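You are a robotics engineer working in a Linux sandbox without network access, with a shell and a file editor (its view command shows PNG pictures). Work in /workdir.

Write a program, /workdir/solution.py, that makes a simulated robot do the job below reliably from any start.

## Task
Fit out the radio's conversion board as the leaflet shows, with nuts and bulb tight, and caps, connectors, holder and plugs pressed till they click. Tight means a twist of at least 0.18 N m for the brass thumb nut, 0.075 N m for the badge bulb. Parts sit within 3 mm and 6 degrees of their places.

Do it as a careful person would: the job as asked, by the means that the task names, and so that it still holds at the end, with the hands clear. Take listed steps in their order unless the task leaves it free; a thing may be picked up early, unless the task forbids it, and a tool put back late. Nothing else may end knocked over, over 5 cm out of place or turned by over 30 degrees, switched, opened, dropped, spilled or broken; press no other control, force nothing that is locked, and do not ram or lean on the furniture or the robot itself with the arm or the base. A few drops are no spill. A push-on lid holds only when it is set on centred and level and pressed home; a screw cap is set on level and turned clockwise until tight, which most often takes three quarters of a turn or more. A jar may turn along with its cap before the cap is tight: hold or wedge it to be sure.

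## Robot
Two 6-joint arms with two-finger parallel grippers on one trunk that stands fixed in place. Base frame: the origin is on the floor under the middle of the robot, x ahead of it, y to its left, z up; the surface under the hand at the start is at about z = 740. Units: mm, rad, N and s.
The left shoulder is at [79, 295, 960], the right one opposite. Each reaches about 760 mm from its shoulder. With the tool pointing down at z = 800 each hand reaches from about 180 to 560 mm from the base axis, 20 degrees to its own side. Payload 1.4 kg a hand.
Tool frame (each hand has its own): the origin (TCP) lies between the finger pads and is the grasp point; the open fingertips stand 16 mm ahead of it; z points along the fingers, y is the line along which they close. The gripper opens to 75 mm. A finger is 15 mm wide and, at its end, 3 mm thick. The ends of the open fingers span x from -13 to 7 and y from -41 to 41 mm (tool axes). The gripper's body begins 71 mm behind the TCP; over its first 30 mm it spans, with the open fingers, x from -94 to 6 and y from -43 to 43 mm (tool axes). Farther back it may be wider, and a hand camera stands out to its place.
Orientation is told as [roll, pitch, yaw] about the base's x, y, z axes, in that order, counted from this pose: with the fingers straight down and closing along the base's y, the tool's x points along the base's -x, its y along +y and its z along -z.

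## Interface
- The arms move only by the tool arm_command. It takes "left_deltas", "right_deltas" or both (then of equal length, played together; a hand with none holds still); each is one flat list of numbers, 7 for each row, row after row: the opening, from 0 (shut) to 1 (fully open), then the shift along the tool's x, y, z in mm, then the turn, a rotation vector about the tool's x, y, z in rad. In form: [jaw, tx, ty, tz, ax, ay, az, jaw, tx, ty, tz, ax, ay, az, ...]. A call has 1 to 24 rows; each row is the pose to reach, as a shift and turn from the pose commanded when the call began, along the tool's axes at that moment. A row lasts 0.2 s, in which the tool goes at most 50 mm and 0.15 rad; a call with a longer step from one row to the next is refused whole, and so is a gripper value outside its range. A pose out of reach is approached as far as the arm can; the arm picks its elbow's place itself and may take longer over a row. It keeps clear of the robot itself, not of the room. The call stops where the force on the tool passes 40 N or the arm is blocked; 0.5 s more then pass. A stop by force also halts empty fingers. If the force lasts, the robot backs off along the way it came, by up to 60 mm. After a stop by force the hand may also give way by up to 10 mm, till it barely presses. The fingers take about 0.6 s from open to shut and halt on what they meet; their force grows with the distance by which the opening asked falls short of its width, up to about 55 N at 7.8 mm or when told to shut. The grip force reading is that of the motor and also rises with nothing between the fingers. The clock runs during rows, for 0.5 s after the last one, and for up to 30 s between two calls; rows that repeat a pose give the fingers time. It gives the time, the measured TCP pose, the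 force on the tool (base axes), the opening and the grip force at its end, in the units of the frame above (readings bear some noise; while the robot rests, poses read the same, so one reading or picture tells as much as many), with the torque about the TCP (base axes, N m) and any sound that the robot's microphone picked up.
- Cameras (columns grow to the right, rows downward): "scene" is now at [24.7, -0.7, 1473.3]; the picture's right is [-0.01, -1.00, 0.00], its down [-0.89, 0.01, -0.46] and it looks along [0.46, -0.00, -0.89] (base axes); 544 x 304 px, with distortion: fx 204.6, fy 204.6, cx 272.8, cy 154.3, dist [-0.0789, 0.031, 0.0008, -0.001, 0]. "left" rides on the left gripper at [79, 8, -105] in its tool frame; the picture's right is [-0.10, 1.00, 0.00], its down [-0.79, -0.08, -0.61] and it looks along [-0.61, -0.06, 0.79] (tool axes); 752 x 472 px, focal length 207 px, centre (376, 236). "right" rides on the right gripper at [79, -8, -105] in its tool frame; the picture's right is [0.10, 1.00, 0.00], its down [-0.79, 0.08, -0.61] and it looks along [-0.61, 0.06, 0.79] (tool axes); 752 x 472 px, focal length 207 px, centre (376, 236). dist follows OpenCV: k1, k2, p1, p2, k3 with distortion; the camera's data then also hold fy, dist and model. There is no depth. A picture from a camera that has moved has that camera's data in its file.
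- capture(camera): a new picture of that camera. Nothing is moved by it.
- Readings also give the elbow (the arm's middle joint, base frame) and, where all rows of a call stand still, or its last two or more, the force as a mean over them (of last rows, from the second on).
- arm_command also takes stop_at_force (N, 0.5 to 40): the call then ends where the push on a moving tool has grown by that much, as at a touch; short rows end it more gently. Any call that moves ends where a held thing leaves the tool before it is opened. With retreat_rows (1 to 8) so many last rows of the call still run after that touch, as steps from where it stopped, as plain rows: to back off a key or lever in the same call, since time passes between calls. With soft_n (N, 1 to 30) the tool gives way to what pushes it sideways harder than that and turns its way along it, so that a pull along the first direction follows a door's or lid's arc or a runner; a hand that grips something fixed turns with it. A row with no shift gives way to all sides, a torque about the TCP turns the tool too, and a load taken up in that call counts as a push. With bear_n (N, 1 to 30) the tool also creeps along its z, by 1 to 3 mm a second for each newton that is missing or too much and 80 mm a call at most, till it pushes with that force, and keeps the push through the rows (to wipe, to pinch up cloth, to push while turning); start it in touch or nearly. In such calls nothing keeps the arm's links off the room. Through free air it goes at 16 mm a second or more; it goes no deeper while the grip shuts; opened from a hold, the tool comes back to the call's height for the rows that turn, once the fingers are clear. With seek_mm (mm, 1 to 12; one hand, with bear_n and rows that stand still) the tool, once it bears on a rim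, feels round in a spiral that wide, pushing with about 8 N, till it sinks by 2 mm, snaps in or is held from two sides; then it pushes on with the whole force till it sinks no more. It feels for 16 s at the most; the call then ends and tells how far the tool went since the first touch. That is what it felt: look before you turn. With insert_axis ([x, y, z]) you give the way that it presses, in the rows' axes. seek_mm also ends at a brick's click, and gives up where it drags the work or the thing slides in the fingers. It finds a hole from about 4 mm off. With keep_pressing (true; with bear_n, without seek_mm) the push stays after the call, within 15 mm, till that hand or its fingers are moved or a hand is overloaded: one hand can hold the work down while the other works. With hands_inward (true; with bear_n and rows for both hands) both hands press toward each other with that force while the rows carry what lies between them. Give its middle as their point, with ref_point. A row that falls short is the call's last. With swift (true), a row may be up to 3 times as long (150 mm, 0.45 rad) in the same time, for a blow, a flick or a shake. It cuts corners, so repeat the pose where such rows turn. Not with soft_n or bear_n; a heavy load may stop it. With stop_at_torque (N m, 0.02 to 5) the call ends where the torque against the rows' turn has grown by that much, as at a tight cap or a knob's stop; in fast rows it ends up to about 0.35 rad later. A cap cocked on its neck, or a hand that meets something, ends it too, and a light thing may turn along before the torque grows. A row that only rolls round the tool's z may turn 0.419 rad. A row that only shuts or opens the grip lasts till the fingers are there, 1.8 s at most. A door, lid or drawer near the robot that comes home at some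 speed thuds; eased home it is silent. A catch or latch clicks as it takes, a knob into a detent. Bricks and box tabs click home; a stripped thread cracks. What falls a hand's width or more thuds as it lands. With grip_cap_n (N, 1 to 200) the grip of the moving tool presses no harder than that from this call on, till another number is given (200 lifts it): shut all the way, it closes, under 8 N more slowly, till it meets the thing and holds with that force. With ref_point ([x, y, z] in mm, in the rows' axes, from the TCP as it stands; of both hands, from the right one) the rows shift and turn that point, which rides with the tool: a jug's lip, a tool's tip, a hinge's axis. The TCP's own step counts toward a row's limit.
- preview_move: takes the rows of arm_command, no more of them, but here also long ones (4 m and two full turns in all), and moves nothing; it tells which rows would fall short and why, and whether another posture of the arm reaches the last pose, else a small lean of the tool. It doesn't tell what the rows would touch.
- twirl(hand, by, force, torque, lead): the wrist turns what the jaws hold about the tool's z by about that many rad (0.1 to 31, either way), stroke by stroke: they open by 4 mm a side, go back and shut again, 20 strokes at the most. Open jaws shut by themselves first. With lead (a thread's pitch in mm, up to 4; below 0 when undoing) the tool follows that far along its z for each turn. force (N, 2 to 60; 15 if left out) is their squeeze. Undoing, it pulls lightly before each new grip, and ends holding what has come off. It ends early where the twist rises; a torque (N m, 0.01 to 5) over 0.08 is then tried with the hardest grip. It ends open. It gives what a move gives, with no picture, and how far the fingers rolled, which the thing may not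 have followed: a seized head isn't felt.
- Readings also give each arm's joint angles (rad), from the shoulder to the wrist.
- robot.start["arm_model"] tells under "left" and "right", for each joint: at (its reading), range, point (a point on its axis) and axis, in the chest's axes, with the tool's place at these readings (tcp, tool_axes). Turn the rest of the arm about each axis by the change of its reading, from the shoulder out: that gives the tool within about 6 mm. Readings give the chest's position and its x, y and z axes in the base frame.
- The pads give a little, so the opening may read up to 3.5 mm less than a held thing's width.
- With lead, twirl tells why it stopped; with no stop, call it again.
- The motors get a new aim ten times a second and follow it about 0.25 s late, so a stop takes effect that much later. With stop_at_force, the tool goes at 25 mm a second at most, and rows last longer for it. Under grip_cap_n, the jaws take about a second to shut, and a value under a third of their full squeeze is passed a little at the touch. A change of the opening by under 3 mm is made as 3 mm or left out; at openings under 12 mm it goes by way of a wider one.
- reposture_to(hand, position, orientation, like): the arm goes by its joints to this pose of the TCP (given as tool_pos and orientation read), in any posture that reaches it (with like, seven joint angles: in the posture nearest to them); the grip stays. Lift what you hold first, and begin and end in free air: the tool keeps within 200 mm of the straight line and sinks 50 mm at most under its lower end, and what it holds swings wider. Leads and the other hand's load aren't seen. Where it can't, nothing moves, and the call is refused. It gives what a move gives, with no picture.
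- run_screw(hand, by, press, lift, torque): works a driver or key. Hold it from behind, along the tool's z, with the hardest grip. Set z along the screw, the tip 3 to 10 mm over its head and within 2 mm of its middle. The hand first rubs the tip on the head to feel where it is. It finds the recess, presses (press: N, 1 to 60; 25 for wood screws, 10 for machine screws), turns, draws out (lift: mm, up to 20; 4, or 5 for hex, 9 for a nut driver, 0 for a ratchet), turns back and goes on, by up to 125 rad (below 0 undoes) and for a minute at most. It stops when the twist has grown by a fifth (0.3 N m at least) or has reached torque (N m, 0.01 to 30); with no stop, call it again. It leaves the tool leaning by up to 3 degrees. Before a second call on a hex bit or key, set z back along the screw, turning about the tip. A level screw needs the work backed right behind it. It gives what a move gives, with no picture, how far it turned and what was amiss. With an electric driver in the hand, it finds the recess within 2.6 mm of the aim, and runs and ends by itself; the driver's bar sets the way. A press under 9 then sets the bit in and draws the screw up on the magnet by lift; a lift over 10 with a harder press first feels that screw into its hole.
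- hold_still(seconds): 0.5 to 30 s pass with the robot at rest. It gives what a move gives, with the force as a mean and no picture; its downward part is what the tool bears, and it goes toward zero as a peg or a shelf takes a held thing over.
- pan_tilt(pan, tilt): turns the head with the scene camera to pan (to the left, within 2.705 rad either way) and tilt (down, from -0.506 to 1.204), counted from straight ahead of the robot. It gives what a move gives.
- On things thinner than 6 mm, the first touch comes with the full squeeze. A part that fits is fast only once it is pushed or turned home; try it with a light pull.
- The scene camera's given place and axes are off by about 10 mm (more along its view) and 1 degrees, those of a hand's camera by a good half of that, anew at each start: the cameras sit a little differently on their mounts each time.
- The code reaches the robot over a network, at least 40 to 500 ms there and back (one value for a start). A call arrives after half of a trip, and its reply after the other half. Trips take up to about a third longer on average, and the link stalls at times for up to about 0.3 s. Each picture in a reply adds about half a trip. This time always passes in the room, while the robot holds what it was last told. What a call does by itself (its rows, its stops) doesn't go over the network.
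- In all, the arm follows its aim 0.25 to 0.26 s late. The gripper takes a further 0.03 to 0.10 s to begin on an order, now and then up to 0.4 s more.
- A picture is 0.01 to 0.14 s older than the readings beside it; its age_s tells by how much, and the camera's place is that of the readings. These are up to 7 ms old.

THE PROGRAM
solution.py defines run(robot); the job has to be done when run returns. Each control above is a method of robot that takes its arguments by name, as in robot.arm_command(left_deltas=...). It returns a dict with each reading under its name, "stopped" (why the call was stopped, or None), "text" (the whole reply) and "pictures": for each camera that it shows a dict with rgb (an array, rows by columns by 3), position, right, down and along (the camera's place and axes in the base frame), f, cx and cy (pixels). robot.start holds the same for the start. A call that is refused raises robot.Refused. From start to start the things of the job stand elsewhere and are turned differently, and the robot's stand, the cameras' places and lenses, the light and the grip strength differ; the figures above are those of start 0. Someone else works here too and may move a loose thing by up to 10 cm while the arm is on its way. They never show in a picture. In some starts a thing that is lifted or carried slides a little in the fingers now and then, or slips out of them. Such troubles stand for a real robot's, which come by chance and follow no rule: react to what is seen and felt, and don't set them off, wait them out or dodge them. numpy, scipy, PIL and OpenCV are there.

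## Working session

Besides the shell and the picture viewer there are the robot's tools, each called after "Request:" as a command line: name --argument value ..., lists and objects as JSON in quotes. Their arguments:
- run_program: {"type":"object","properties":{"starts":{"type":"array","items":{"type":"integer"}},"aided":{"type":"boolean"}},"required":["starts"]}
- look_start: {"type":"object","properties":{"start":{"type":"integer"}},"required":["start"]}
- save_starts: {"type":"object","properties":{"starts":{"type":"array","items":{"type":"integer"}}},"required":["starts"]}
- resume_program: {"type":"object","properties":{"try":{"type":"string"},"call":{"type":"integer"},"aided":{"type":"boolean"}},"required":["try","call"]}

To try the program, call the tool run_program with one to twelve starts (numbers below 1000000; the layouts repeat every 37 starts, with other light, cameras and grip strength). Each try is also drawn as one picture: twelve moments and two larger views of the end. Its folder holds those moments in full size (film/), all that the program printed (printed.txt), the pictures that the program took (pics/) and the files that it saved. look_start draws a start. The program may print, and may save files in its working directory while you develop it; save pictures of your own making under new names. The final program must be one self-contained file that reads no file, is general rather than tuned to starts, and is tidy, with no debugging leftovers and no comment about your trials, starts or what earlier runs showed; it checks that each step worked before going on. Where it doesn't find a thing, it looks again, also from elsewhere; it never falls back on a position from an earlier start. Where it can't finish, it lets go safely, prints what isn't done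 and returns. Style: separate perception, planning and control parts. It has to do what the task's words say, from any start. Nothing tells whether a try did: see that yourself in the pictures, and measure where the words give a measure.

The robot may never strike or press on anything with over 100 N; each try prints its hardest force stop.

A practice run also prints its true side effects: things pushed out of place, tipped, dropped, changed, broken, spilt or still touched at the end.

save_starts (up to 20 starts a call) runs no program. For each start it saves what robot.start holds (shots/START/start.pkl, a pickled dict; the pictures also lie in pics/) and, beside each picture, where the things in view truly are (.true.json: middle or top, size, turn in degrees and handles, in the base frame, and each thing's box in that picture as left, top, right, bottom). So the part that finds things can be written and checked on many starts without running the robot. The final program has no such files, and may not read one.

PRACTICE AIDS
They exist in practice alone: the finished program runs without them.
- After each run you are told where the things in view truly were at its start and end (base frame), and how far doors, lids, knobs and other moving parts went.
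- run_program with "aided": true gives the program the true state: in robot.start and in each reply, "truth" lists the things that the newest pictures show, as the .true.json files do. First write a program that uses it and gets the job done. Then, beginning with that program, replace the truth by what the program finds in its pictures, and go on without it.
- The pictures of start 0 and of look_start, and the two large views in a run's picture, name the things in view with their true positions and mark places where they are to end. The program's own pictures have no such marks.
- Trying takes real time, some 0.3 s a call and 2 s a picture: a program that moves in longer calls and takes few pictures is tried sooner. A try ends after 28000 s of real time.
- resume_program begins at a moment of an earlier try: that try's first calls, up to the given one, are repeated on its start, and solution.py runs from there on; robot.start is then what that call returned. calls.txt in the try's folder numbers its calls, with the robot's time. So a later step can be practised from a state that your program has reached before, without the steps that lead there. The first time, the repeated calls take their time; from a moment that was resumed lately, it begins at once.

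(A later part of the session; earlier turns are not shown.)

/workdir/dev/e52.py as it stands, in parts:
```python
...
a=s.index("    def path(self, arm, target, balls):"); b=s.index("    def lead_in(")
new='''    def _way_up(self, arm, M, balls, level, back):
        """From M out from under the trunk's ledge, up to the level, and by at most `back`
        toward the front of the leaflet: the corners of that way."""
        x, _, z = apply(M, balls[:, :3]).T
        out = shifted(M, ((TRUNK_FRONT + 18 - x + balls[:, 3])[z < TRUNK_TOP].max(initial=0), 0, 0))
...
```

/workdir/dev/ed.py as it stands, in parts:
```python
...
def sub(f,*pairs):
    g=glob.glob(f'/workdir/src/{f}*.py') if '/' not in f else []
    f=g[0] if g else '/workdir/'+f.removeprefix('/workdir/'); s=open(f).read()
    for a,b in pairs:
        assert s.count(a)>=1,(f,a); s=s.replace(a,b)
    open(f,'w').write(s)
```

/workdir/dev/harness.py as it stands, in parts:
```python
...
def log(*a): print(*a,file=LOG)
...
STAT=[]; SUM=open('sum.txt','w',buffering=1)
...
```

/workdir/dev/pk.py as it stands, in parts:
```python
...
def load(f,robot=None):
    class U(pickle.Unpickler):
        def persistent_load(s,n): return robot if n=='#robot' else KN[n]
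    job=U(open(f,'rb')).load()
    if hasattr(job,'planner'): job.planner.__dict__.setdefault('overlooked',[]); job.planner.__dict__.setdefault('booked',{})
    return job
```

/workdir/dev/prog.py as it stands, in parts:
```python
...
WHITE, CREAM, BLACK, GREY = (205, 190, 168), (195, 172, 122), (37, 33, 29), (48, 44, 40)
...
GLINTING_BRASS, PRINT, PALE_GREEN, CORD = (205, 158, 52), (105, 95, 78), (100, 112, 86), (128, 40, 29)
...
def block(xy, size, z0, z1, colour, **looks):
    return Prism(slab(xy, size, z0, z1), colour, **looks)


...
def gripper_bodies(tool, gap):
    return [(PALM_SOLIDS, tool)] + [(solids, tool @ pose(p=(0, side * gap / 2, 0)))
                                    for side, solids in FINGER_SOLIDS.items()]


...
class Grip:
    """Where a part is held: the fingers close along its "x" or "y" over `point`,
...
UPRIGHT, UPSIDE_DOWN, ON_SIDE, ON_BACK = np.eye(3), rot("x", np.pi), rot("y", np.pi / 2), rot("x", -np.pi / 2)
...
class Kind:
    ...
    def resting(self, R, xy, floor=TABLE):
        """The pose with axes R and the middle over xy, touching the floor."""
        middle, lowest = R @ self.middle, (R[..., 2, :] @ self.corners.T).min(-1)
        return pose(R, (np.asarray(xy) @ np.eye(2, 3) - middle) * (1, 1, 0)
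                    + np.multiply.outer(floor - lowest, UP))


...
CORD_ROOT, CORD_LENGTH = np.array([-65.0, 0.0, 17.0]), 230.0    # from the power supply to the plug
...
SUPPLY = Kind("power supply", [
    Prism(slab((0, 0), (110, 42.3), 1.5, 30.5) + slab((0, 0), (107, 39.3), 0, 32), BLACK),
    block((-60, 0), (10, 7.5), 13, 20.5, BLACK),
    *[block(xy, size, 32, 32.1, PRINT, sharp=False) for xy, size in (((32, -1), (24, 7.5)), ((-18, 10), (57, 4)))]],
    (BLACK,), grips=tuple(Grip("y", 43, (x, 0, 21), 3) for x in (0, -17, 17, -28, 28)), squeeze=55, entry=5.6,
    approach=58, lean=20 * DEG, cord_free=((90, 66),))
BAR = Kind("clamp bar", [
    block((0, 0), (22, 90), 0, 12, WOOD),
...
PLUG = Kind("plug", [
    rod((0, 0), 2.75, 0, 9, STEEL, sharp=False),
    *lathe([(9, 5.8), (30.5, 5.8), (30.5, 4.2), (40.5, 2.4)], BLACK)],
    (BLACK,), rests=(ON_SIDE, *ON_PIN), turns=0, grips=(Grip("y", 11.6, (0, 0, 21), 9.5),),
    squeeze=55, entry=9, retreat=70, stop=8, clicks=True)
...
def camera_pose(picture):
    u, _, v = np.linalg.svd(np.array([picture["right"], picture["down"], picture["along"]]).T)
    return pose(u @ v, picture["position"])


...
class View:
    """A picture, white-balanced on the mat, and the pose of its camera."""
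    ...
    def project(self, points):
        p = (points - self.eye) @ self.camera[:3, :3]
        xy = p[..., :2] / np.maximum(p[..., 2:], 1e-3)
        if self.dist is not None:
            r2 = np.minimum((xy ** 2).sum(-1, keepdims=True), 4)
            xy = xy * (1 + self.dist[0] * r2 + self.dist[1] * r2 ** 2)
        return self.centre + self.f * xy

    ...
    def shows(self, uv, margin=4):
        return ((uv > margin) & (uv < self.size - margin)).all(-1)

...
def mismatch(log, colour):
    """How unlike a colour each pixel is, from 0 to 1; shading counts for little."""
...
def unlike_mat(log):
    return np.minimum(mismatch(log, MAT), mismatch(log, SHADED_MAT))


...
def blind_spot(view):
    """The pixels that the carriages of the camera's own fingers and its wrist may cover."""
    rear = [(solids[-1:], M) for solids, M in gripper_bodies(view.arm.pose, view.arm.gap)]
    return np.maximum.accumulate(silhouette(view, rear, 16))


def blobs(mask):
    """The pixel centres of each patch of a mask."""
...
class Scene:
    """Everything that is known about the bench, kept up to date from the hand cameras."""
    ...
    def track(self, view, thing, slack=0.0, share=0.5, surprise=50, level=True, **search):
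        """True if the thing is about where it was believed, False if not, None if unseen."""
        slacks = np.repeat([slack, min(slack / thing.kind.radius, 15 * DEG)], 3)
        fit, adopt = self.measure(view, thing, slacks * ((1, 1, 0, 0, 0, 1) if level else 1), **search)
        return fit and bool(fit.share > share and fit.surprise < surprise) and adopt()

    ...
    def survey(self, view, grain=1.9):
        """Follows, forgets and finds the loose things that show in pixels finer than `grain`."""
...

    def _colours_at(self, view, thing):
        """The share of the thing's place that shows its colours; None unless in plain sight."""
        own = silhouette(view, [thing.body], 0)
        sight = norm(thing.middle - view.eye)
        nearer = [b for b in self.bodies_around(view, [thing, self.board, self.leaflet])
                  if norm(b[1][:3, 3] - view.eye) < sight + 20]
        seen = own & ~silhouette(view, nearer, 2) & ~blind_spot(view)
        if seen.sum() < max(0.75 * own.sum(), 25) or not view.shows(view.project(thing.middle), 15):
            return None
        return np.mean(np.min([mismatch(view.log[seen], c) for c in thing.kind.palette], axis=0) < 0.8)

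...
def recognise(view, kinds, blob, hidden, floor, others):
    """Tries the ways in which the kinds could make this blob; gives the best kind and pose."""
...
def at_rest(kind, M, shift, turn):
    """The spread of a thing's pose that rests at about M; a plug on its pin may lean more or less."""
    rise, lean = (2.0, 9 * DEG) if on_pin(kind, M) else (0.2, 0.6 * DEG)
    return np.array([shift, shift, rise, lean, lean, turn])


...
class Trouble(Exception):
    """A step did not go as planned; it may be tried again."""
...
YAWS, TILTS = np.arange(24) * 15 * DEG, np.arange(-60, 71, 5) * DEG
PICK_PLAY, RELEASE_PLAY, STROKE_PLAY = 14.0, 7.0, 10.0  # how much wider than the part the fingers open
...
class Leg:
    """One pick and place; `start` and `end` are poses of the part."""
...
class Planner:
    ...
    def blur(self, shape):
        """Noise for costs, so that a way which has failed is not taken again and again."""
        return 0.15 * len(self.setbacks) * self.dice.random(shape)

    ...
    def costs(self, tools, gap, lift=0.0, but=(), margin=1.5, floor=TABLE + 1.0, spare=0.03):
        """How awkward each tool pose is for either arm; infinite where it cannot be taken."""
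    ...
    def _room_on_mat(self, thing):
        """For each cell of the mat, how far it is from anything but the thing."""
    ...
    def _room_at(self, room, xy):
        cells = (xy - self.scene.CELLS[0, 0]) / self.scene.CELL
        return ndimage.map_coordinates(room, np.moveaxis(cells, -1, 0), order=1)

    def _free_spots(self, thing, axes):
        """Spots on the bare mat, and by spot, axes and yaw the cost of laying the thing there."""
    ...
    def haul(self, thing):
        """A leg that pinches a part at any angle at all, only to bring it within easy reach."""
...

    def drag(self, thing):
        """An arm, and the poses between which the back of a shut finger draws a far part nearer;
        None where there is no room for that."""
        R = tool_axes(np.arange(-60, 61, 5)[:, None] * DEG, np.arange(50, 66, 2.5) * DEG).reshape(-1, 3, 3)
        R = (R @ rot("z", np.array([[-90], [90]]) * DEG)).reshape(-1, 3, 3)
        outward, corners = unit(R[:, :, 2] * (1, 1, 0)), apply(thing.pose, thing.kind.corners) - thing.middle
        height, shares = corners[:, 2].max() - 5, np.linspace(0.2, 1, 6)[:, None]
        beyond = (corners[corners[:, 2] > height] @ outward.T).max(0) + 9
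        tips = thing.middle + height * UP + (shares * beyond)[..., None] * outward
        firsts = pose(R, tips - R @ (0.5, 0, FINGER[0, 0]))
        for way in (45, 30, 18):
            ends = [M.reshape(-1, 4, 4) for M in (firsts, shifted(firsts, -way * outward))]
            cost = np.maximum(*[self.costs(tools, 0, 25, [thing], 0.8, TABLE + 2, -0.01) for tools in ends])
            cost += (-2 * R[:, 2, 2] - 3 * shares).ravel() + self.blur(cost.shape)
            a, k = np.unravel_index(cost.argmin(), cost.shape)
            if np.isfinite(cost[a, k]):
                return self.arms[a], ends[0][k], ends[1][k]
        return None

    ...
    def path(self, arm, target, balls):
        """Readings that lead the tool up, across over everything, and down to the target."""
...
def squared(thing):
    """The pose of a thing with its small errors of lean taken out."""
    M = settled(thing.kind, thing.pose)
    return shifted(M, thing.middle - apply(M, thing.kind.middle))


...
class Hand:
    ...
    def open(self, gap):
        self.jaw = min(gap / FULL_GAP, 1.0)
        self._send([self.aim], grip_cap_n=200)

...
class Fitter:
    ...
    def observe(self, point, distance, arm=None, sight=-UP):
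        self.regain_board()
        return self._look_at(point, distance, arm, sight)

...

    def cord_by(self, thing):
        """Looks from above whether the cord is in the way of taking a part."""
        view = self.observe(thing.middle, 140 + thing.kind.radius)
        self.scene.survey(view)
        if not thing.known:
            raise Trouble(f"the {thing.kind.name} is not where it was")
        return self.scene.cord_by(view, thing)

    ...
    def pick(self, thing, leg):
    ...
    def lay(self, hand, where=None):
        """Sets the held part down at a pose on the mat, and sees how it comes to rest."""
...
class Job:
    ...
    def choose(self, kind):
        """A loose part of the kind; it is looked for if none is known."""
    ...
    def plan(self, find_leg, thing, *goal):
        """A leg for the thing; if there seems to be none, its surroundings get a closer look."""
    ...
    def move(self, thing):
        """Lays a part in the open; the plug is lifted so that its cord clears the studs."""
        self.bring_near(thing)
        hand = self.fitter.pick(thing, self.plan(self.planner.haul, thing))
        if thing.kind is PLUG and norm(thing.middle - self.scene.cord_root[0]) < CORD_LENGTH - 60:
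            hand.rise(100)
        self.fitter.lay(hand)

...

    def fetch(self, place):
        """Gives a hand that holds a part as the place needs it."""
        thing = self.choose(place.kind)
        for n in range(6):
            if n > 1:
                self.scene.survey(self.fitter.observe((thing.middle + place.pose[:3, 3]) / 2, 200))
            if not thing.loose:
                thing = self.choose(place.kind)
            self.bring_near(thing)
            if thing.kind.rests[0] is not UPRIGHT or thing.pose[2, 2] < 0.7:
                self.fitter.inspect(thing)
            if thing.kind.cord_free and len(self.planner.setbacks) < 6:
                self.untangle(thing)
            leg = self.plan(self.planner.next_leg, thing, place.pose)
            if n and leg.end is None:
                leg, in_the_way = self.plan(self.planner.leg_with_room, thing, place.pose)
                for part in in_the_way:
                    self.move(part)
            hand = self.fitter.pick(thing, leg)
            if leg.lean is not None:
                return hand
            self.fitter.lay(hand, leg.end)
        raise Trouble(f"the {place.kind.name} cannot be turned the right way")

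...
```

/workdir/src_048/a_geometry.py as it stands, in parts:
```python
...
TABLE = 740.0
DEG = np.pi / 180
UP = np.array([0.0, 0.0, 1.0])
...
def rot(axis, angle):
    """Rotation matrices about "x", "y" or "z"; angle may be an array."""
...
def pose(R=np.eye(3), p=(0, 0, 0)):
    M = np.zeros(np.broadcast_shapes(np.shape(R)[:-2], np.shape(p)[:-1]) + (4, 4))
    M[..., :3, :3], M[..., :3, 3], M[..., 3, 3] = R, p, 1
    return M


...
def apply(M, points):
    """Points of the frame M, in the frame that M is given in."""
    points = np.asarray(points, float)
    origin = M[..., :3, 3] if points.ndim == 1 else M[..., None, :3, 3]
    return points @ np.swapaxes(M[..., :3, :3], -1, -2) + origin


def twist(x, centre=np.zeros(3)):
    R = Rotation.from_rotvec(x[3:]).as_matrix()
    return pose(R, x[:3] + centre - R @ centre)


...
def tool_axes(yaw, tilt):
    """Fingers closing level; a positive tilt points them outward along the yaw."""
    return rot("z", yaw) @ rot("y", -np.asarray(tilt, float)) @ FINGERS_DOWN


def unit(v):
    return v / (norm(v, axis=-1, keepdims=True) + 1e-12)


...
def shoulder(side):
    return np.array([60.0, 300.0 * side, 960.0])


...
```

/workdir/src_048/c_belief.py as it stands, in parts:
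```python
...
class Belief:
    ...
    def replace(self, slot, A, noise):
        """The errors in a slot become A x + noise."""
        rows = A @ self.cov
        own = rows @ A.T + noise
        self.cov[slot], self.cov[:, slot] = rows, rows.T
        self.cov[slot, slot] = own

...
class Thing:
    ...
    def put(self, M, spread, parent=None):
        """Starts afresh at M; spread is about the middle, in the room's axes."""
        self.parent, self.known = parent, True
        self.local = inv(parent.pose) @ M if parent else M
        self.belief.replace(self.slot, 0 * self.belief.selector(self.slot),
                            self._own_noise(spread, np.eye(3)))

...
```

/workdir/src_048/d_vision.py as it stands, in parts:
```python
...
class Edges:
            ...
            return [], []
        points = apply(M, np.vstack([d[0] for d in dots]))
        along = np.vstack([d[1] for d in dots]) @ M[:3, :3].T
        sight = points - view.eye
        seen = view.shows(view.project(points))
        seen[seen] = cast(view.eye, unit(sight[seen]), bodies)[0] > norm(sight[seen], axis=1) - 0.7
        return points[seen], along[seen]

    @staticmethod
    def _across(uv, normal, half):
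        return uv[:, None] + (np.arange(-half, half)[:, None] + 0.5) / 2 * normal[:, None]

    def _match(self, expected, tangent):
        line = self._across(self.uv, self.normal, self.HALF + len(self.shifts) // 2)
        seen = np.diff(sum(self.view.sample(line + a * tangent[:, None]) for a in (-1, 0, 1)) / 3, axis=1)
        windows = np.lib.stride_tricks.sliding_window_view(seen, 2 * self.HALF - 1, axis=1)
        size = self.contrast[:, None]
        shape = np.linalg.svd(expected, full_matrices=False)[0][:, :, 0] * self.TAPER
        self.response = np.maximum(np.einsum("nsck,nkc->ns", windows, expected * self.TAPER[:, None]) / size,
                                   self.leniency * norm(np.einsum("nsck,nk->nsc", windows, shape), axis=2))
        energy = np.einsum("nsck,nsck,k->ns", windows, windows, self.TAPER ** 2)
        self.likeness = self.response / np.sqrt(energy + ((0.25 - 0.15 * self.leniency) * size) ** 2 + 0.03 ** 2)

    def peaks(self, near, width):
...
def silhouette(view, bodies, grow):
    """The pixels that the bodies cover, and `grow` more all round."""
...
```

View /workdir/v/a.png

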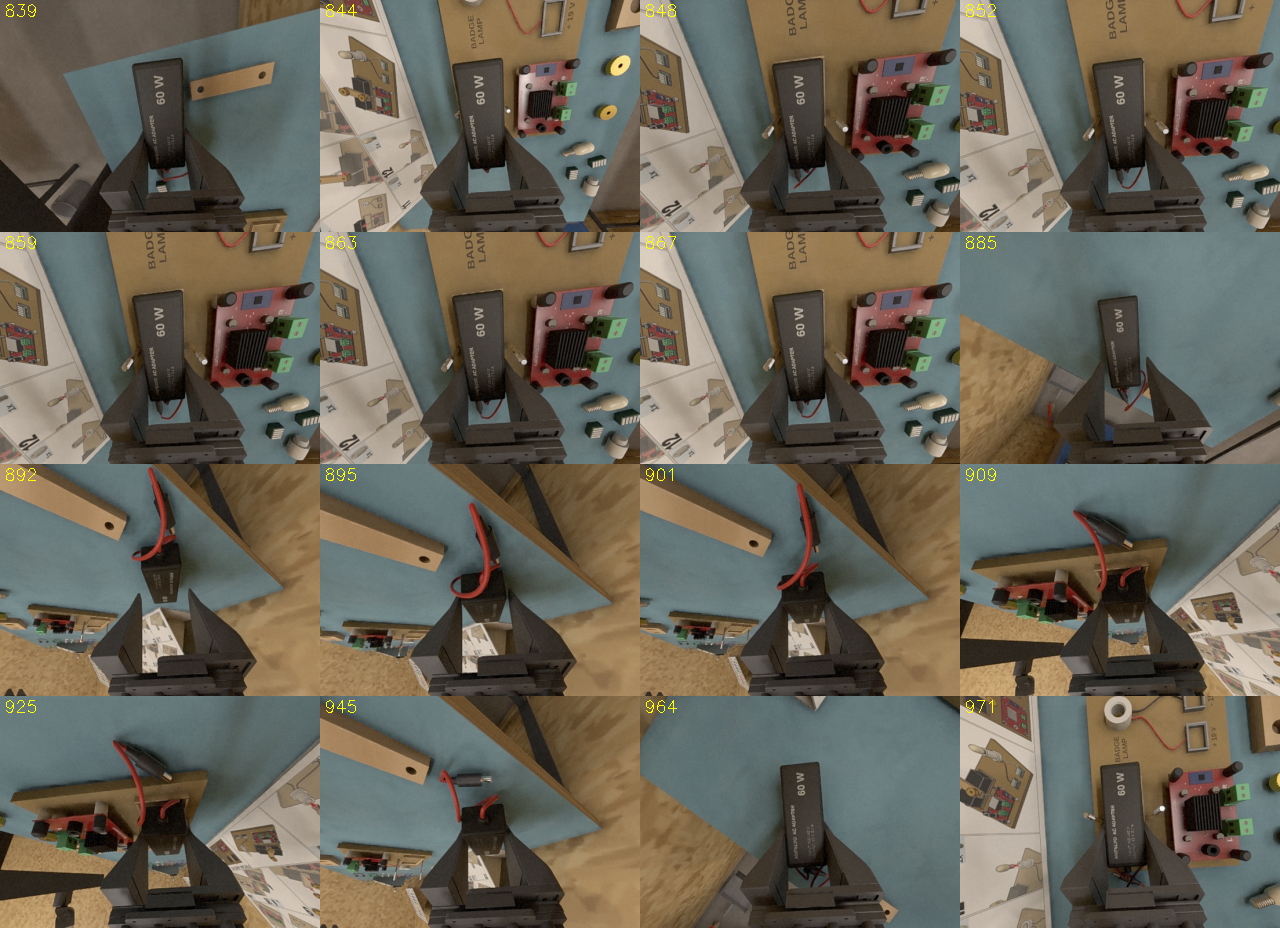

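```bash
cd /workdir; cat > dev/ps.py <<'E'
# ps.py RUN name...  contact sheet of a plain run's pictures
import sys,cv2,numpy as np
out=[]
for n in sys.argv[2:]:
    side={'l':'left','r':'right'}[n[-1]]; im=cv2.imread(f'/workdir/runs/{sys.argv[1]}/pics/{int(n[:-1]):03d}_{side}.png'); c=cv2.resize(im[:400,100:652],(320,232),interpolation=cv2.INTER_AREA); c=(255*(c/255.)**0.7).astype('u1'); cv2.putText(c,n,(4,16),0,.55,(0,255,255),1); out.append(c)
while len(out)%4: out.append(0*out[0])
cv2.imwrite('/workdir/v/a.png',np.vstack([np.hstack(out[i:i+4]) for i in range(0,len(out),4)]))
E
python dev/ps.py 048_start33 630l 635l 638l 640l 642l 645l 649l 655l 704l 708l 712l 715l 718l 722l 830l 836l
```

```text
(no output)
```

View /workdir/v/a.png

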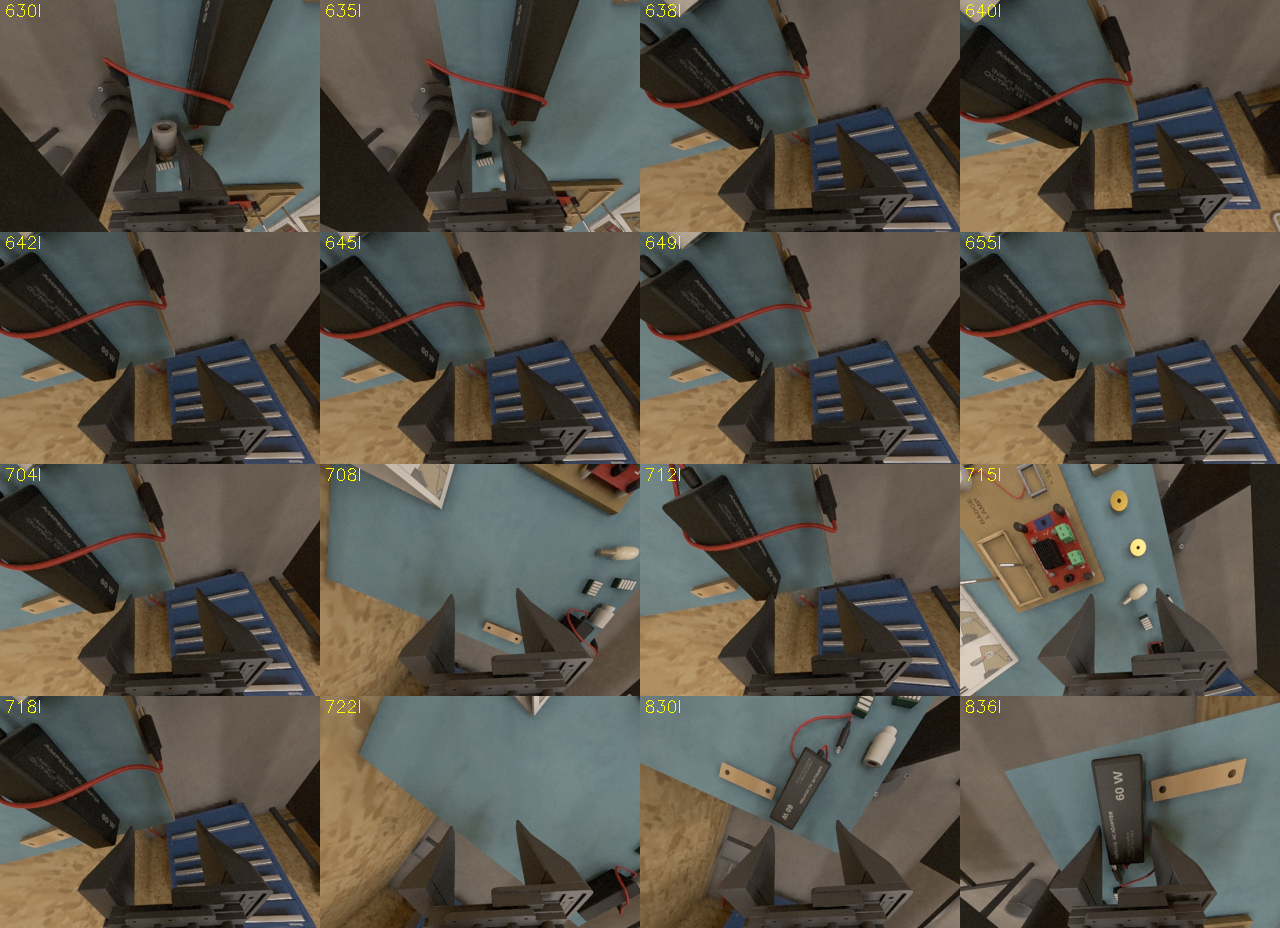

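```bash
cd /workdir; cat > dev/pc.py <<'E'
# pc.py RUN name,u,v,w ...  crops of a plain run's pictures
import sys,cv2,numpy as np
out=[]
for a in sys.argv[2:]:
    n,*r=a.split(','); u,v,w=map(float,r) if r else (376,200,400)
    side={'l':'left','r':'right'}[n[-1]]; im=cv2.imread(f'/workdir/runs/{sys.argv[1]}/pics/{int(n[:-1]):03d}_{side}.png')
    s=420/w; c=cv2.warpAffine(im,np.array([[s,0,210-s*u],[0,s,160-s*v]]),(420,320),flags=cv2.INTER_CUBIC)
    c=(255*(c/255.)**0.6).astype('u1'); cv2.putText(c,n,(4,16),0,.55,(0,255,255),1); out.append(c)
while len(out)%3: out.append(0*out[0])
cv2.imwrite('/workdir/v/a.png',np.vstack([np.hstack(out[i:i+3]) for i in range(0,len(out),3)]))
E
python dev/pc.py 048_start33 830l,400,110,260 839l,376,300,160 844l,376,300,160 852l,376,300,160 885l,376,250,200 889l,376,170,400 895l,376,170,300 909l,376,170,300 954l,376,170,400; sed -n 790,850p runs/048_start33/calls.txt | awk '{printf "%s:%s:%s ",$1,$2,substr($4,1,3)}'
```

```text
790:1150.2:arm 791:1150.2:cap 792:1151.9:arm 793:1153.2:arm 794:1154.2:arm 795:1154.3:cap 796:1155.8:arm 797:1157.2:arm 798:1158.5:arm 799:1159.9:arm 800:1160.9:arm 801:1161.0:cap 802:1162.6:arm 803:1164.0:arm 804:1165.0:arm 805:1165.0:cap 806:1166.7:arm 807:1168.0:arm 808:1169.0:arm 809:1169.1:cap 810:1170.6:arm 811:1172.0:arm 812:1173.3:arm 813:1174.7:arm 814:1176.1:arm 815:1177.1:arm 816:1177.1:cap 817:1178.8:arm 818:1180.1:arm 819:1181.5:arm 820:1182.7:arm 821:1186.0:arm 822:1186.1:cap 823:1187.3:arm 824:1188.5:arm 825:1190.3:arm 826:1191.7:arm 827:1191.8:cap 828:1192.8:arm 829:1194.0:arm 830:1195.2:arm 831:1195.2:cap 832:1199.9:arm 833:1203.3:arm 834:1203.3:cap 835:1204.7:arm 836:1205.9:arm 837:1206.0:cap 838:1207.5:arm 839:1208.9:arm 840:1210.3:arm 841:1211.4:arm 842:1212.6:arm 843:1212.7:cap 844:1216.4:arm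 845:1218.4:arm 846:1218.5:cap 847:1220.2:arm 848:1220.2:cap 849:1221.7:arm 850:1221.7:cap 
```

View /workdir/v/a.png

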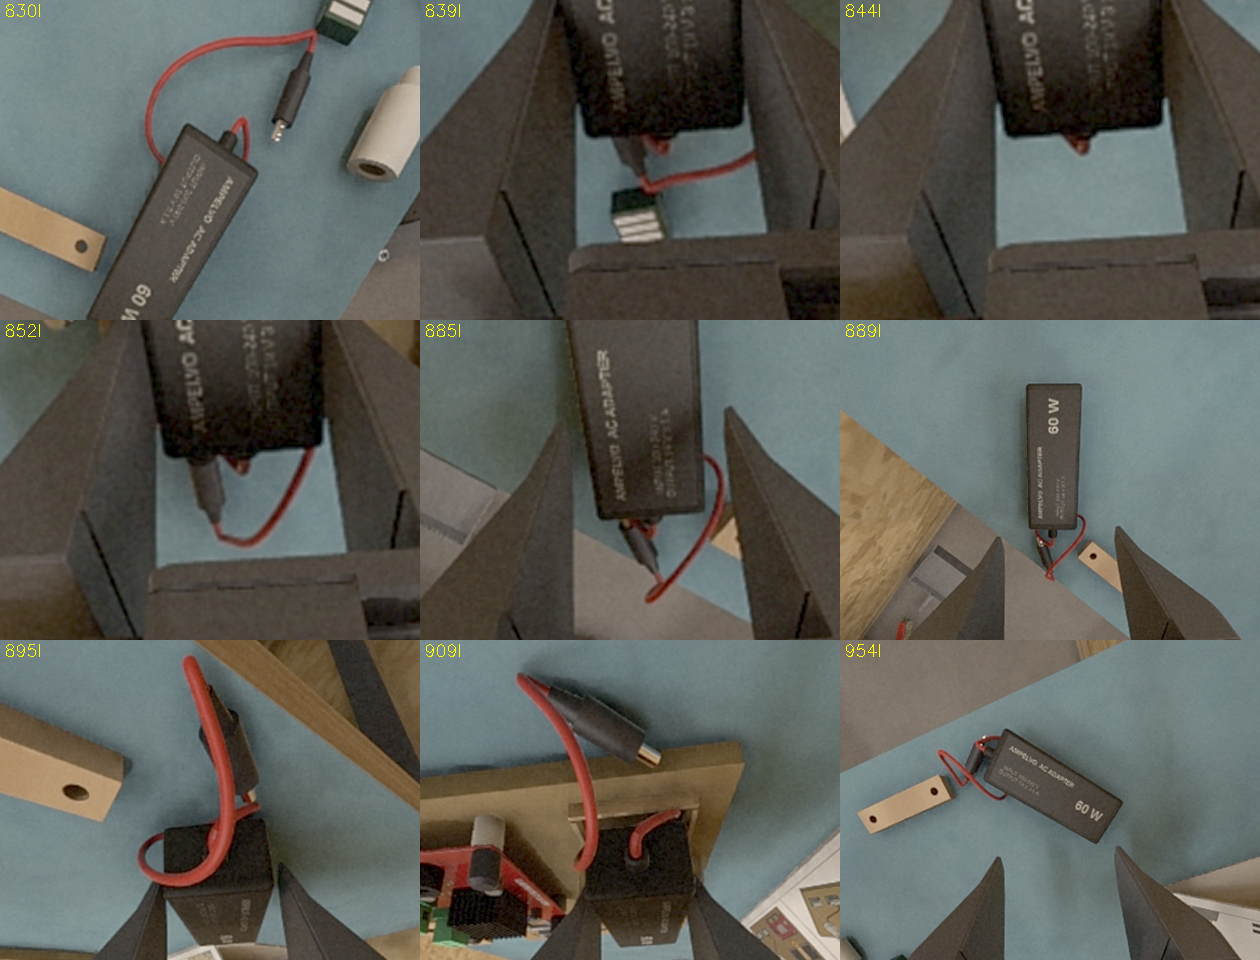

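```bash
cd /workdir; cat > dev/c38.py <<'E'
import sys,json,cv2,numpy as np,glob,os
out=[]
for n in range(37):
    best=None
    for d in sorted(glob.glob('/workdir/runs/0[34]*_start*')):
        if int(d.split('start')[-1])%37!=n or not os.path.exists(d+'/pics/012_left.png'): continue
        best=d
    P=None
    for f in glob.glob(f'/workdir/shots/{n}/pics/*.true.json'):
        T=json.load(open(f)); T=T if isinstance(T,list) else T['things']
        for t in T:
            if 'power supply' in t['name']: P=np.array(t['centre']); yaw=t['yaw']
    if n>31: P,yaw={32:((557,319,756),-170),33:((330,390,761),90),34:((561,305,756),-75),35:((610,339,756),-99),36:((733,379,756),-170)}[n]; P=np.array(P,float)
    if best is None or P is None: print(n,best,P); continue
    c=[]
    for f in sorted(glob.glob(best+'/pics/0[012]?_left.json')):
        j=json.load(open(f)); d=P-j['position']; z=d@j['along']; u,v=j['cx']+j['f']*(d@j['right'])/z,j['cy']+j['f']*(d@j['down'])/z
        if z>0 and 90<u<660 and 50<v<240: c.append((np.linalg.norm(d[:2])*1.5+abs(d[2])*.3,f,j))
    if not c: print(n,'none'); continue
    _,f,j=min(c,key=lambda x:x[0]); im=cv2.imread(f[:-4]+'png'); a=np.radians(yaw)
    g=np.mgrid[-90:90,-110:110]*1.5; W=P+np.dstack([g[1]*np.cos(a)+g[0]*np.sin(a),g[1]*np.sin(a)-g[0]*np.cos(a),0*g[0]])+(-35*np.cos(a),-35*np.sin(a),0)
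    d=W-j['position']; z=d@j['along']; c=cv2.remap(im,(j['cx']+j['f']*(d@j['right'])/z).astype('f4'),(j['cy']+j['f']*(d@j['down'])/z).astype('f4'),cv2.INTER_LINEAR)
    c=(255*(c/255.)**0.7).astype('u1'); cv2.putText(c,str(n),(4,16),0,.55,(0,255,255),1); out.append(c)
while len(out)%6: out.append(0*out[0])
cv2.imwrite('/workdir/v/a.png',np.vstack([np.hstack(out[i:i+6]) for i in range(0,len(out),6)]))
E
python dev/c38.py
```

```text
3 None [628. 289. 756.]
18 None [413. 237. 756.]
19 None [633. 309. 756.]
20 None [651. 293. 756.]
21 None [623. 317. 756.]
23 None [623. 271. 756.]
25 None [688. 298. 756.]
26 None [576. 246. 756.]
35 None [610. 339. 756.]
```

View /workdir/v/a.png

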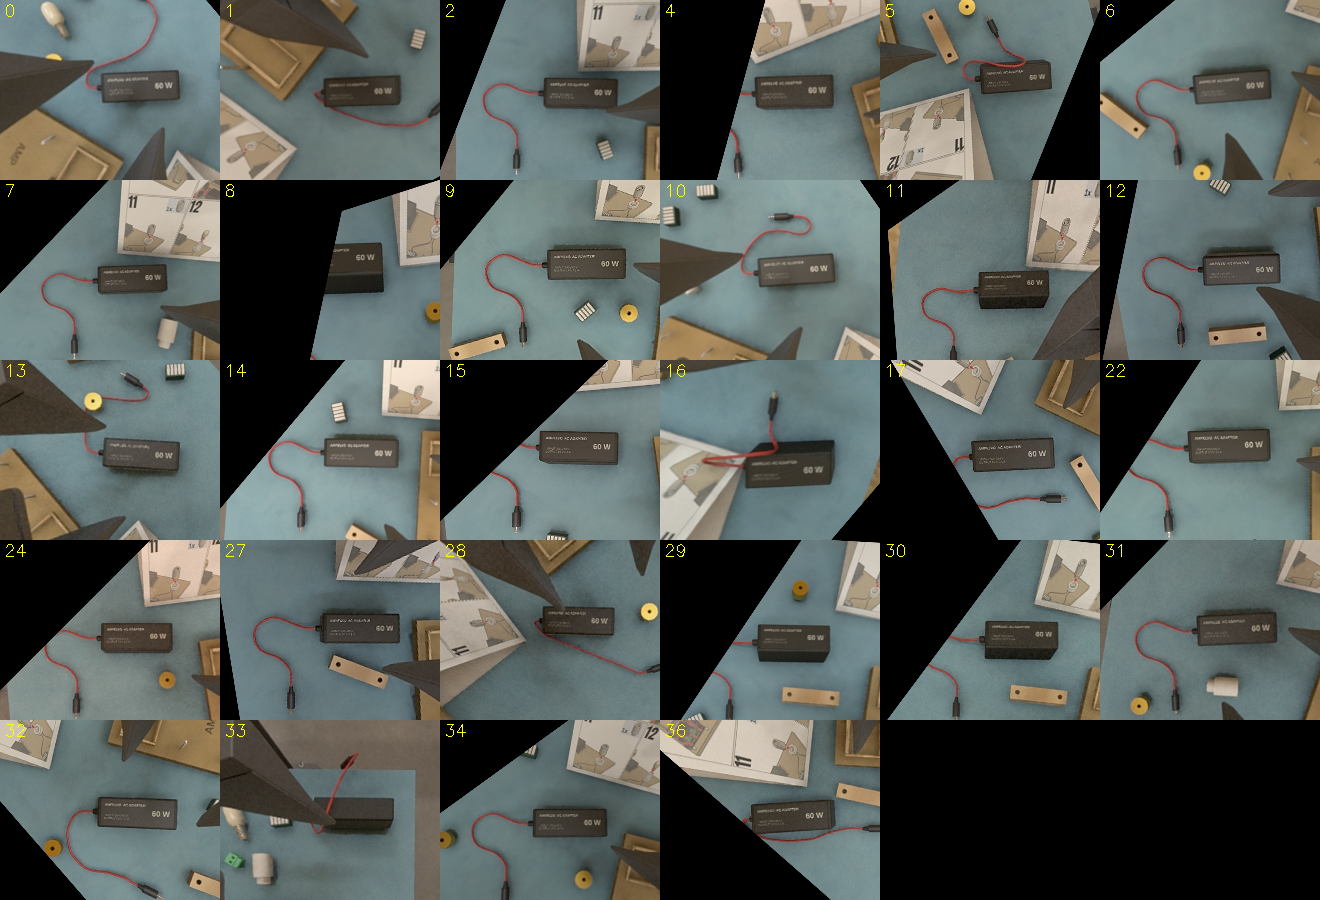

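```bash
cd /workdir/dev; python - <<'E'
import ed
ed.sub('b_m',('''    (BLACK,), grips=tuple(Grip("y", 43, (x, 0, 21), 3) for x in (0, -17, 17, -28, 28)), squeeze=55, entry=5.6,
    approach=58, lean=20 * DEG, cord_free=((90, 66),))
''','''    (BLACK,), rests=(UPRIGHT, ON_BACK), grips=tuple(Grip("y", 43, (x, 0, 21), 3) for x in (0, -17, 17, -28, 28)),
    squeeze=55, entry=5.6, approach=58, lean=20 * DEG, cord_free=((90, 66),))
LABEL = block((0, 0), (98, 30), 31.9, 32, PRINT)    # the printed area of the supply
'''))
ed.sub('e_s',('''    def _colours_at(self''','''    @staticmethod
    def label_shows(view, supply):
        """Whether there is print on the face of the supply that should bear its label."""
        strokes = cv2.morphologyEx(view.log[..., 1], cv2.MORPH_TOPHAT, np.ones((9, 9), "u1"))
        face = silhouette(view, [([LABEL], supply.pose)], 0)
        return (strokes[face] > 0.35).sum() > 0.03 * face.sum()

    def _colours_at(self'''))
ed.sub('f_p',('''    def drag(self, thing):
''','''    def tipping(self, thing):
        """A leg that takes the supply by its upper edge and leaves it leaning so far that it falls
        on its next face, where there is room to draw its cord out."""
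        kind, start = thing.kind, squared(thing)
        width, height = (kind.high - kind.low)[[1, 2] if abs(start[2, 2]) > 0.7 else [2, 1]]
        yaws = np.arctan2(start[1, 0], start[0, 0]) + np.array([[0], [np.pi]])
        grasps = inv(start) @ pose(tool_axes(yaws, np.array([-20, 0, 20]) * DEG).reshape(-1, 3, 3),
                                   thing.middle + 12 * start[:3, 0] + (height / 2 + 3) * UP)
        angles = np.array([np.arctan2(width, height) + 16 * DEG, np.pi / 2])
        leaning, fallen = start[:3, :3] @ rot("x", angles if start[2, 1] < 0 else -angles)
        spots, crowding = self._free_spots(thing, fallen[None])
        ends = kind.resting(rot("z", YAWS) @ leaning, spots[:, None]).reshape(-1, 1, 4, 4)
        room = self._room_at(self._room_on_mat(thing), apply(ends, CORD_ROOT - (170, 0, 0))[..., :2])
        cost = self.costs((ends @ grasps).reshape(-1, 4, 4), width + PICK_PLAY, 30, [thing], 3, TABLE - 3)
        cost = (cost.reshape(2, len(ends), len(grasps)) + crowding.reshape(-1, 1) + np.exp(-room / 30)
                + self.costs(start @ grasps, width + PICK_PLAY, 30, [thing])[:, None])
        if np.isinf(cost.min(initial=np.inf)):
            return self.haul(thing)
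        a, k, g = np.unravel_index((cost + self.blur(cost.shape)).argmin(), cost.shape)
        return Leg(self.arms[a], start, grasps[g], width + PICK_PLAY, width, ends[k, 0])

    def drag(self, thing):
'''))
ed.sub('h_s',('''    def cord_by(self, thing):''','''    def find_label(self, supply):
        """Settles which way round the supply lies, by a look at the face that is best seen."""
        def roll_over():
            supply.put(twist(np.r_[0, 0, 0, np.pi * supply.pose[:3, 0]], supply.middle) @ supply.pose,
                       at_rest(SUPPLY, supply.pose, 2, 2 * DEG))

        if supply.pose[:3, 2] @ (CAMERA_ABOVE - supply.middle) < 0:
            roll_over()
        view = self.observe(supply.middle, 150, sight=-unit(supply.pose[:3, 2] + 0.8 * UP))
        if not self.scene.track(view, supply, 2):
            self.scene.survey(view)
            raise Trouble("the power supply does not lie as it seemed")
        if not self.scene.label_shows(view, supply):
            roll_over()

    def cord_by(self, thing):'''.replace("(CAMERA_ABOVE - supply.middle)","(shoulder(1) - supply.middle)")))
ed.sub('i_j',('''    def fetch(self, place):''','''    def right(self, supply):
        """Tips the supply over till its label is on top."""
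        for _ in range(4):
            self.fitter.find_label(supply)
            if supply.pose[2, 2] > 0.7:
                return
            leg = self.plan(self.planner.tipping, supply)
            self.fitter.lay(self.fitter.pick(supply, leg), leg.end)
            supply = self.choose(SUPPLY)
        raise Trouble("the power supply does not come to lie flat")

    def fetch(self, place):'''),
('''            if thing.kind.cord_free and len''','''            if thing.kind is SUPPLY and thing.pose[2, 2] < 0.7:
                self.right(thing)
                self.move(self.choose(PLUG))
            if thing.kind.cord_free and len'''))
E
cd ..; ./build.sh; grep -n "^def pose\|^def twist\|^def apply\|^def rot" -A9 src/a_geometry.py | head -60; grep -n "class View" -A28 src/d_vision.py; grep -n "    def put" -A14 src/c_belief.py; cat dev/bt.py | head -40
```

```text
34:def rot(axis, angle):
35-    """Rotation matrices about "x", "y" or "z"; angle may be an array."""
36-    k = "xyz".index(axis)
37-    i, j = (k + 1) % 3, (k + 2) % 3
38-    R = np.zeros(np.shape(angle) + (3, 3))
39-    R[..., k, k] = 1
40-    R[..., i, i] = R[..., j, j] = np.cos(angle)
41-    R[..., j, i] = np.sin(angle)
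42-    R[..., i, j] = -R[..., j, i]
43-    return R
--
46:def pose(R=np.eye(3), p=(0, 0, 0)):
47-    M = np.zeros(np.broadcast_shapes(np.shape(R)[:-2], np.shape(p)[:-1]) + (4, 4))
48-    M[..., :3, :3], M[..., :3, 3], M[..., 3, 3] = R, p, 1
49-    return M
50-
51-
52-def shifted(M, by):
53-    return pose(M[..., :3, :3], M[..., :3, 3] + by)
54-
55-
56:def apply(M, points):
57-    """Points of the frame M, in the frame that M is given in."""
58-    points = np.asarray(points, float)
59-    origin = M[..., :3, 3] if points.ndim == 1 else M[..., None, :3, 3]
60-    return points @ np.swapaxes(M[..., :3, :3], -1, -2) + origin
61-
62-
63:def twist(x, centre=np.zeros(3)):
64-    R = Rotation.from_rotvec(x[3:]).as_matrix()
65-    return pose(R, x[:3] + centre - R @ centre)
66-
67-
68-def untwist(M, centre=np.zeros(3)):
69-    return np.r_[apply(M, centre) - centre, Rotation.from_matrix(M[:3, :3]).as_rotvec()]
70-
71-
72-def adjoint(M):
9:class View:
10-    """A picture, white-balanced on the mat, and the pose of its camera."""
11-
12-    def __init__(self, picture, camera):
13-        self.camera, self.dist = camera, picture.get("dist")
14-        self.f = np.array([picture["f"], picture.get("fy", picture["f"])])
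15-        self.centre = np.array([picture["cx"], picture["cy"]])
16-        rgb = picture["rgb"].astype("f4")
17-        self.size = np.array(rgb.shape[1::-1])
18-        r, g, b = (coarse := rgb[::4, ::4].reshape(-1, 3)).T
19-        teal = coarse[(g > 1.15 * r) & (b > 1.15 * r) & (abs(b - g) < 0.25 * g) & (g > 45)]
20-        if len(teal) > 200:
21-            rgb *= MAT / np.median(teal, axis=0)
22-        self.log = log_colour(rgb)
23-
24-    @property
25-    def eye(self):
26-        return self.camera[:3, 3]
27-
28-    def project(self, points):
29-        p = (points - self.eye) @ self.camera[:3, :3]
30-        xy = p[..., :2] / np.maximum(p[..., 2:], 1e-3)
31-        if self.dist is not None:
32-            r2 = np.minimum((xy ** 2).sum(-1, keepdims=True), 4)
33-            xy = xy * (1 + self.dist[0] * r2 + self.dist[1] * r2 ** 2)
34-        return self.centre + self.f * xy
35-
36-    def rays(self, uv):
37-        xy = (uv - self.centre) / self.f
179:    def put(self, M, spread, parent=None):
180-        """Starts afresh at M; spread is about the middle, in the room's axes."""
181-        self.parent, self.known = parent, True
182-        self.local = inv(parent.pose) @ M if parent else M
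183-        self.belief.replace(self.slot, 0 * self.belief.selector(self.slot),
184-                            self._own_noise(spread, np.eye(3)))
185-
186-    def forget(self):
187-        self.hand_to(None)
188-        self.known = False
189-
190-    def loosen(self, spread, axes=np.eye(3)):
191-        self.belief.cov[self.slot, self.slot] += self._own_noise(spread, axes)
192-
193-    def hand_to(self, parent):
"""bt.py RUN [kind]: when the believed pose of a thing changed"""
import sys,pickle,glob,numpy as np
r=sys.argv[1]; kind=sys.argv[2] if len(sys.argv)>2 else 'board'; last=None
for n in sorted(int(f.split('/')[-1][:-4]) for f in glob.glob(f'/workdir/runs/{r}/st/*.pkl')):
    s=pickle.load(open(f'/workdir/runs/{r}/st/{n}.pkl','rb'))
    v=np.array([[*M[:3,3],np.degrees(np.arctan2(M[1,0],M[0,0]))*(kind=='board'),h] for k,M,h in s['things'] if k==kind])
    if last is None or v.shape!=last.shape or (len(v) and abs(v-last).max()>float(sys.argv[3] if len(sys.argv)>3 else 3)): print(n,v.round().tolist()); last=v
```

```bash
cd /workdir/dev; cat > c39.py <<'E'
from harness import *
import glob,json
def load(run,n):
    s=pickle.load(open(f'{run}/st/{n}.pkl','rb')); im=cv2.imread(f'{run}/st/{n}.jpg')[...,::-1]
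    return s,View(dict(rgb=im,f=s['f'][0],cx=s['c'][0],cy=s['c'][1]),s['cam'])
def score(v,M,th=0.35):
    st=cv2.morphologyEx(v.log[...,1],cv2.MORPH_TOPHAT,np.ones((9,9),'u1')); f=silhouette(v,[([LABEL],M)],0); return (st[f]>th).mean()
top,side,rec=[],[],[]
for run in sorted(glob.glob('/workdir/runs/04[01]_start*')):
    k=0
    for n in sorted(int(f.split('/')[-1][:-4]) for f in glob.glob(run+'/st/*.pkl')):
        s=pickle.load(open(f'{run}/st/{n}.pkl','rb'))
        P=[M for kk,M,h in s['things'] if kk=='power supply' and not h and M[2,3]<742]
        if not P: continue
        M=P[0]; mid=apply(M,SUPPLY.middle); d=s['cam'][:3,3]-mid; loc=apply(inv(s['cam']),mid)
        if norm(d)>380 or loc[2]<50 or abs(loc[0]/loc[2])>1.2 or not -0.9<loc[1]/loc[2]<0.05: continue
        s,v=load(run,n); hidden=silhouette(v,gripper_bodies(s['tool'],s['gap']),2)|blind_spot(v); own=silhouette(v,[(SUPPLY.solids,M)],0)
        if hidden[own].mean()>0.05 or not v.shows(v.project(apply(M,SUPPLY.corners)),3).all(): continue
        if norm(d)<240:
            if unit(d)[2]>0.5: top.append(score(v,M))
            for sg in (1,-1):
                if sg*unit(d)@M[:3,1]>0.45: side.append(score(v,M@pose(p=(0,sg*5.1,16))@pose(rot('x',-sg*np.pi/2))@pose(p=(0,0,-16))))
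        if k<8:
            k+=1; un=mismatch(v.log,BLACK); b=[b for b in blobs((un<0.9)&(un<unlike_mat(v.log))&~hidden) if own[b[:,1].astype(int),b[:,0].astype(int)].mean()>0.5]
            if b:
                m=recognise(v,[SUPPLY],max(b,key=len),hidden,TABLE,gripper_bodies(s['tool'],s['gap'])); rec.append(m and round(m[1][2,2]))
                if rec[-1]==0: print('SIDE',run,n,norm(d))
print('top',np.sort(top).round(3)[:30],len(top)); print('side',np.sort(side).round(3)[-30:],len(side)); print(len(rec),rec.count(1),rec.count(0),rec.count(None))
for n in (15,17,20,521,523,712):
    f=f'/workdir/runs/048_start33/pics/{n:03d}_left'; j=json.load(open(f+'.json')); j['rgb']=cv2.imread(f+'.png')[...,::-1]; j={k:np.array(x) if isinstance(x,list) else x for k,x in j.items()}; v=View(j,camera_pose(j))
    hidden=blind_spot(v)|silhouette(v,gripper_bodies(v.camera@inv(Scene(pickle.load(open('/workdir/shots/0/start.pkl','rb'))).arms['left'].mount),75),3); un=mismatch(v.log,BLACK); c=v.project(np.array([330,390,761.]))
    b=min([b for b in blobs((un<0.9)&(un<unlike_mat(v.log))&~hidden) if len(b)>400],key=lambda b:norm(b.mean(0)-c))
    m=recognise(v,[SUPPLY],b,hidden,TABLE,[])
    print(n,m and (apply(m[1],SUPPLY.middle),m[1][:3,2],m[1][:3,0],score(v,m[1]),score(v,twist(np.r_[0,0,0,np.pi*m[1][:3,0]],apply(m[1],SUPPLY.middle))@m[1])))
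E
time python c39.py
```

```text
Traceback (most recent call last):
  File "/workdir/dev/c39.py", line 17, in <module>
    s,v=load(run,n); hidden=silhouette(v,gripper_bodies(s['tool'],s['gap']),2)|blind_spot(v); own=silhouette(v,[(SUPPLY.solids,M)],0)
                                                                               ~~~~~~~~~~^^^
  File "/workdir/dev/prog.py", line 1018, in blind_spot
    rear = [(solids[-1:], M) for solids, M in gripper_bodies(view.arm.pose, view.arm.gap)]
                                                             ^^^^^^^^
AttributeError: 'View' object has no attribute 'arm'

real	0m0.413s
user	0m0.477s
sys	0m0.073s
```

```bash
cd /workdir/dev; python - <<'E'
s=open('c39.py').read()
s=s.replace("""    return s,View(dict(rgb=im,f=s['f'][0],cx=s['c'][0],cy=s['c'][1]),s['cam'])""","""    v=View(dict(rgb=im,f=s['f'][0],cx=s['c'][0],cy=s['c'][1]),s['cam']); v.arm=NS(pose=s['tool'],gap=s['gap']); return s,v""")
s=s.replace("import glob,json","import glob,json\nfrom types import SimpleNamespace as NS")
s=s.replace("""    hidden=blind_spot(v)|silhouette(v,gripper_bodies(v.camera@inv(Scene(pickle.load(open('/workdir/shots/0/start.pkl','rb'))).arms['left'].mount),75),3)""","""    v.arm=NS(pose=v.camera@inv(Scene(pickle.load(open('/workdir/shots/0/start.pkl','rb'))).arms['left'].mount),gap=75); hidden=blind_spot(v)|silhouette(v,gripper_bodies(v.arm.pose,75),3)""")
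open('c39.py','w').write(s)
E
time python c39.py
```

```text
SIDE /workdir/runs/040_start25 1047 192.666947134413
SIDE /workdir/runs/040_start25 1261 153.88790624396964
top [nan nan nan nan nan nan nan nan nan nan nan nan nan nan nan nan nan nan nan nan nan nan nan nan nan nan nan nan nan nan] 151
side [nan nan nan nan nan nan nan nan nan nan nan nan nan nan nan nan nan nan nan nan nan nan nan nan nan nan nan nan nan nan] 32
191 176 2 13
15 (array([341.02, 396.54, 756.05]), array([ 0., -0.,  1.]), array([-0.02, -1.  , -0.  ]), np.float64(nan), np.float64(nan))
17 (array([333.33, 384.51, 761.15]), array([-1.,  0.,  0.]), array([ 0.,  1., -0.]), np.float64(nan), np.float64(nan))
20 (array([336.56, 386.58, 761.15]), array([-1., -0., -0.]), array([-0.,  1.,  0.]), np.float64(nan), np.float64(nan))
521 None
523 None
712 None/workdir/dev/c39.py:8: RuntimeWarning: Mean of empty slice.
  st=cv2.morphologyEx(v.log[...,1],cv2.MORPH_TOPHAT,np.ones((9,9),'u1')); f=silhouette(v,[([LABEL],M)],0); return (st[f]>th).mean()
numpy/_core/_methods.py:144: RuntimeWarning: invalid value encountered in scalar divide
  ret = ret.dtype.type(ret / rcount)

real	0m41.410s
user	0m39.237s
sys	0m1.029s
```

```bash
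cd /workdir/dev; grep -n "bulky" ../src/*.py | head -3; sed -i 's/LABEL = block((0, 0), (98, 30), 31.9, 32, PRINT)    # the printed/LABEL = block((0, 0), (98, 30), 30.5, 32, PRINT)    # the printed/' ../src/b_models.py; ../build.sh; python c39.py 2>&1 | tail -12
```

```text
../src/b_models.py:21:        self.bulky = (self.high - self.low).min() > 0.6
../src/b_models.py:91:        for z, r in ((self.z1, self.r1), (self.z0, self.r0))[:1 + self.bulky]:
../src/d_vision.py:309:            if solid.bulky and ahead.max() > 8:
SIDE /workdir/runs/040_start25 1047 192.666947134413
SIDE /workdir/runs/040_start25 1261 153.88790624396964
top [0.   0.   0.   0.05 0.07 0.08 0.08 0.09 0.09 0.09 0.09 0.1  0.1  0.1  0.1  0.1  0.1  0.1  0.1  0.1  0.11 0.11 0.11 0.11 0.11 0.11 0.11 0.11 0.11 0.11] 151
side [0.   0.   0.   0.   0.   0.   0.   0.   0.   0.   0.   0.   0.   0.   0.   0.   0.   0.   0.   0.   0.   0.01 0.01 0.01 0.01 0.01 0.02 0.03 0.03 0.04] 32
191 176 2 13
15 (array([341.02, 396.54, 756.05]), array([ 0., -0.,  1.]), array([-0.02, -1.  , -0.  ]), np.float64(0.11067297581493166), np.float64(0.23944982807127227))
17 (array([333.33, 384.51, 761.15]), array([-1.,  0.,  0.]), array([ 0.,  1., -0.]), np.float64(0.02830188679245283), np.float64(0.04751001717229536))
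20 (array([336.56, 386.58, 761.15]), array([-1., -0., -0.]), array([-0.,  1.,  0.]), np.float64(0.023143683702989394), np.float64(0.01589242053789731))
521 None
523 None
712 None
```

```bash
cd /workdir/dev; sed -i 's/> 0.03 \* face.sum()/> 0.05 * face.sum()/' ../src/e_scene.py; cat >> harness.py <<'E'
_ls=Scene.label_shows
def label_shows(view,t):
    st=cv2.morphologyEx(view.log[...,1],cv2.MORPH_TOPHAT,np.ones((9,9),'u1')); f=silhouette(view,[([LABEL],t.pose)],0); r=_ls(view,t)
    log('   LABEL',r,t.pose[:3,2],f.sum(),[(st[f]>th).mean().round(3) for th in (.2,.25,.35)]); STAT.append(f'LAB{r:d}'); return r
Scene.label_shows=staticmethod(label_shows)
E
./go.sh '[11,12]'
```

```text
def run(robot): do(Job(Rob(robot)), [11,12], True)
```

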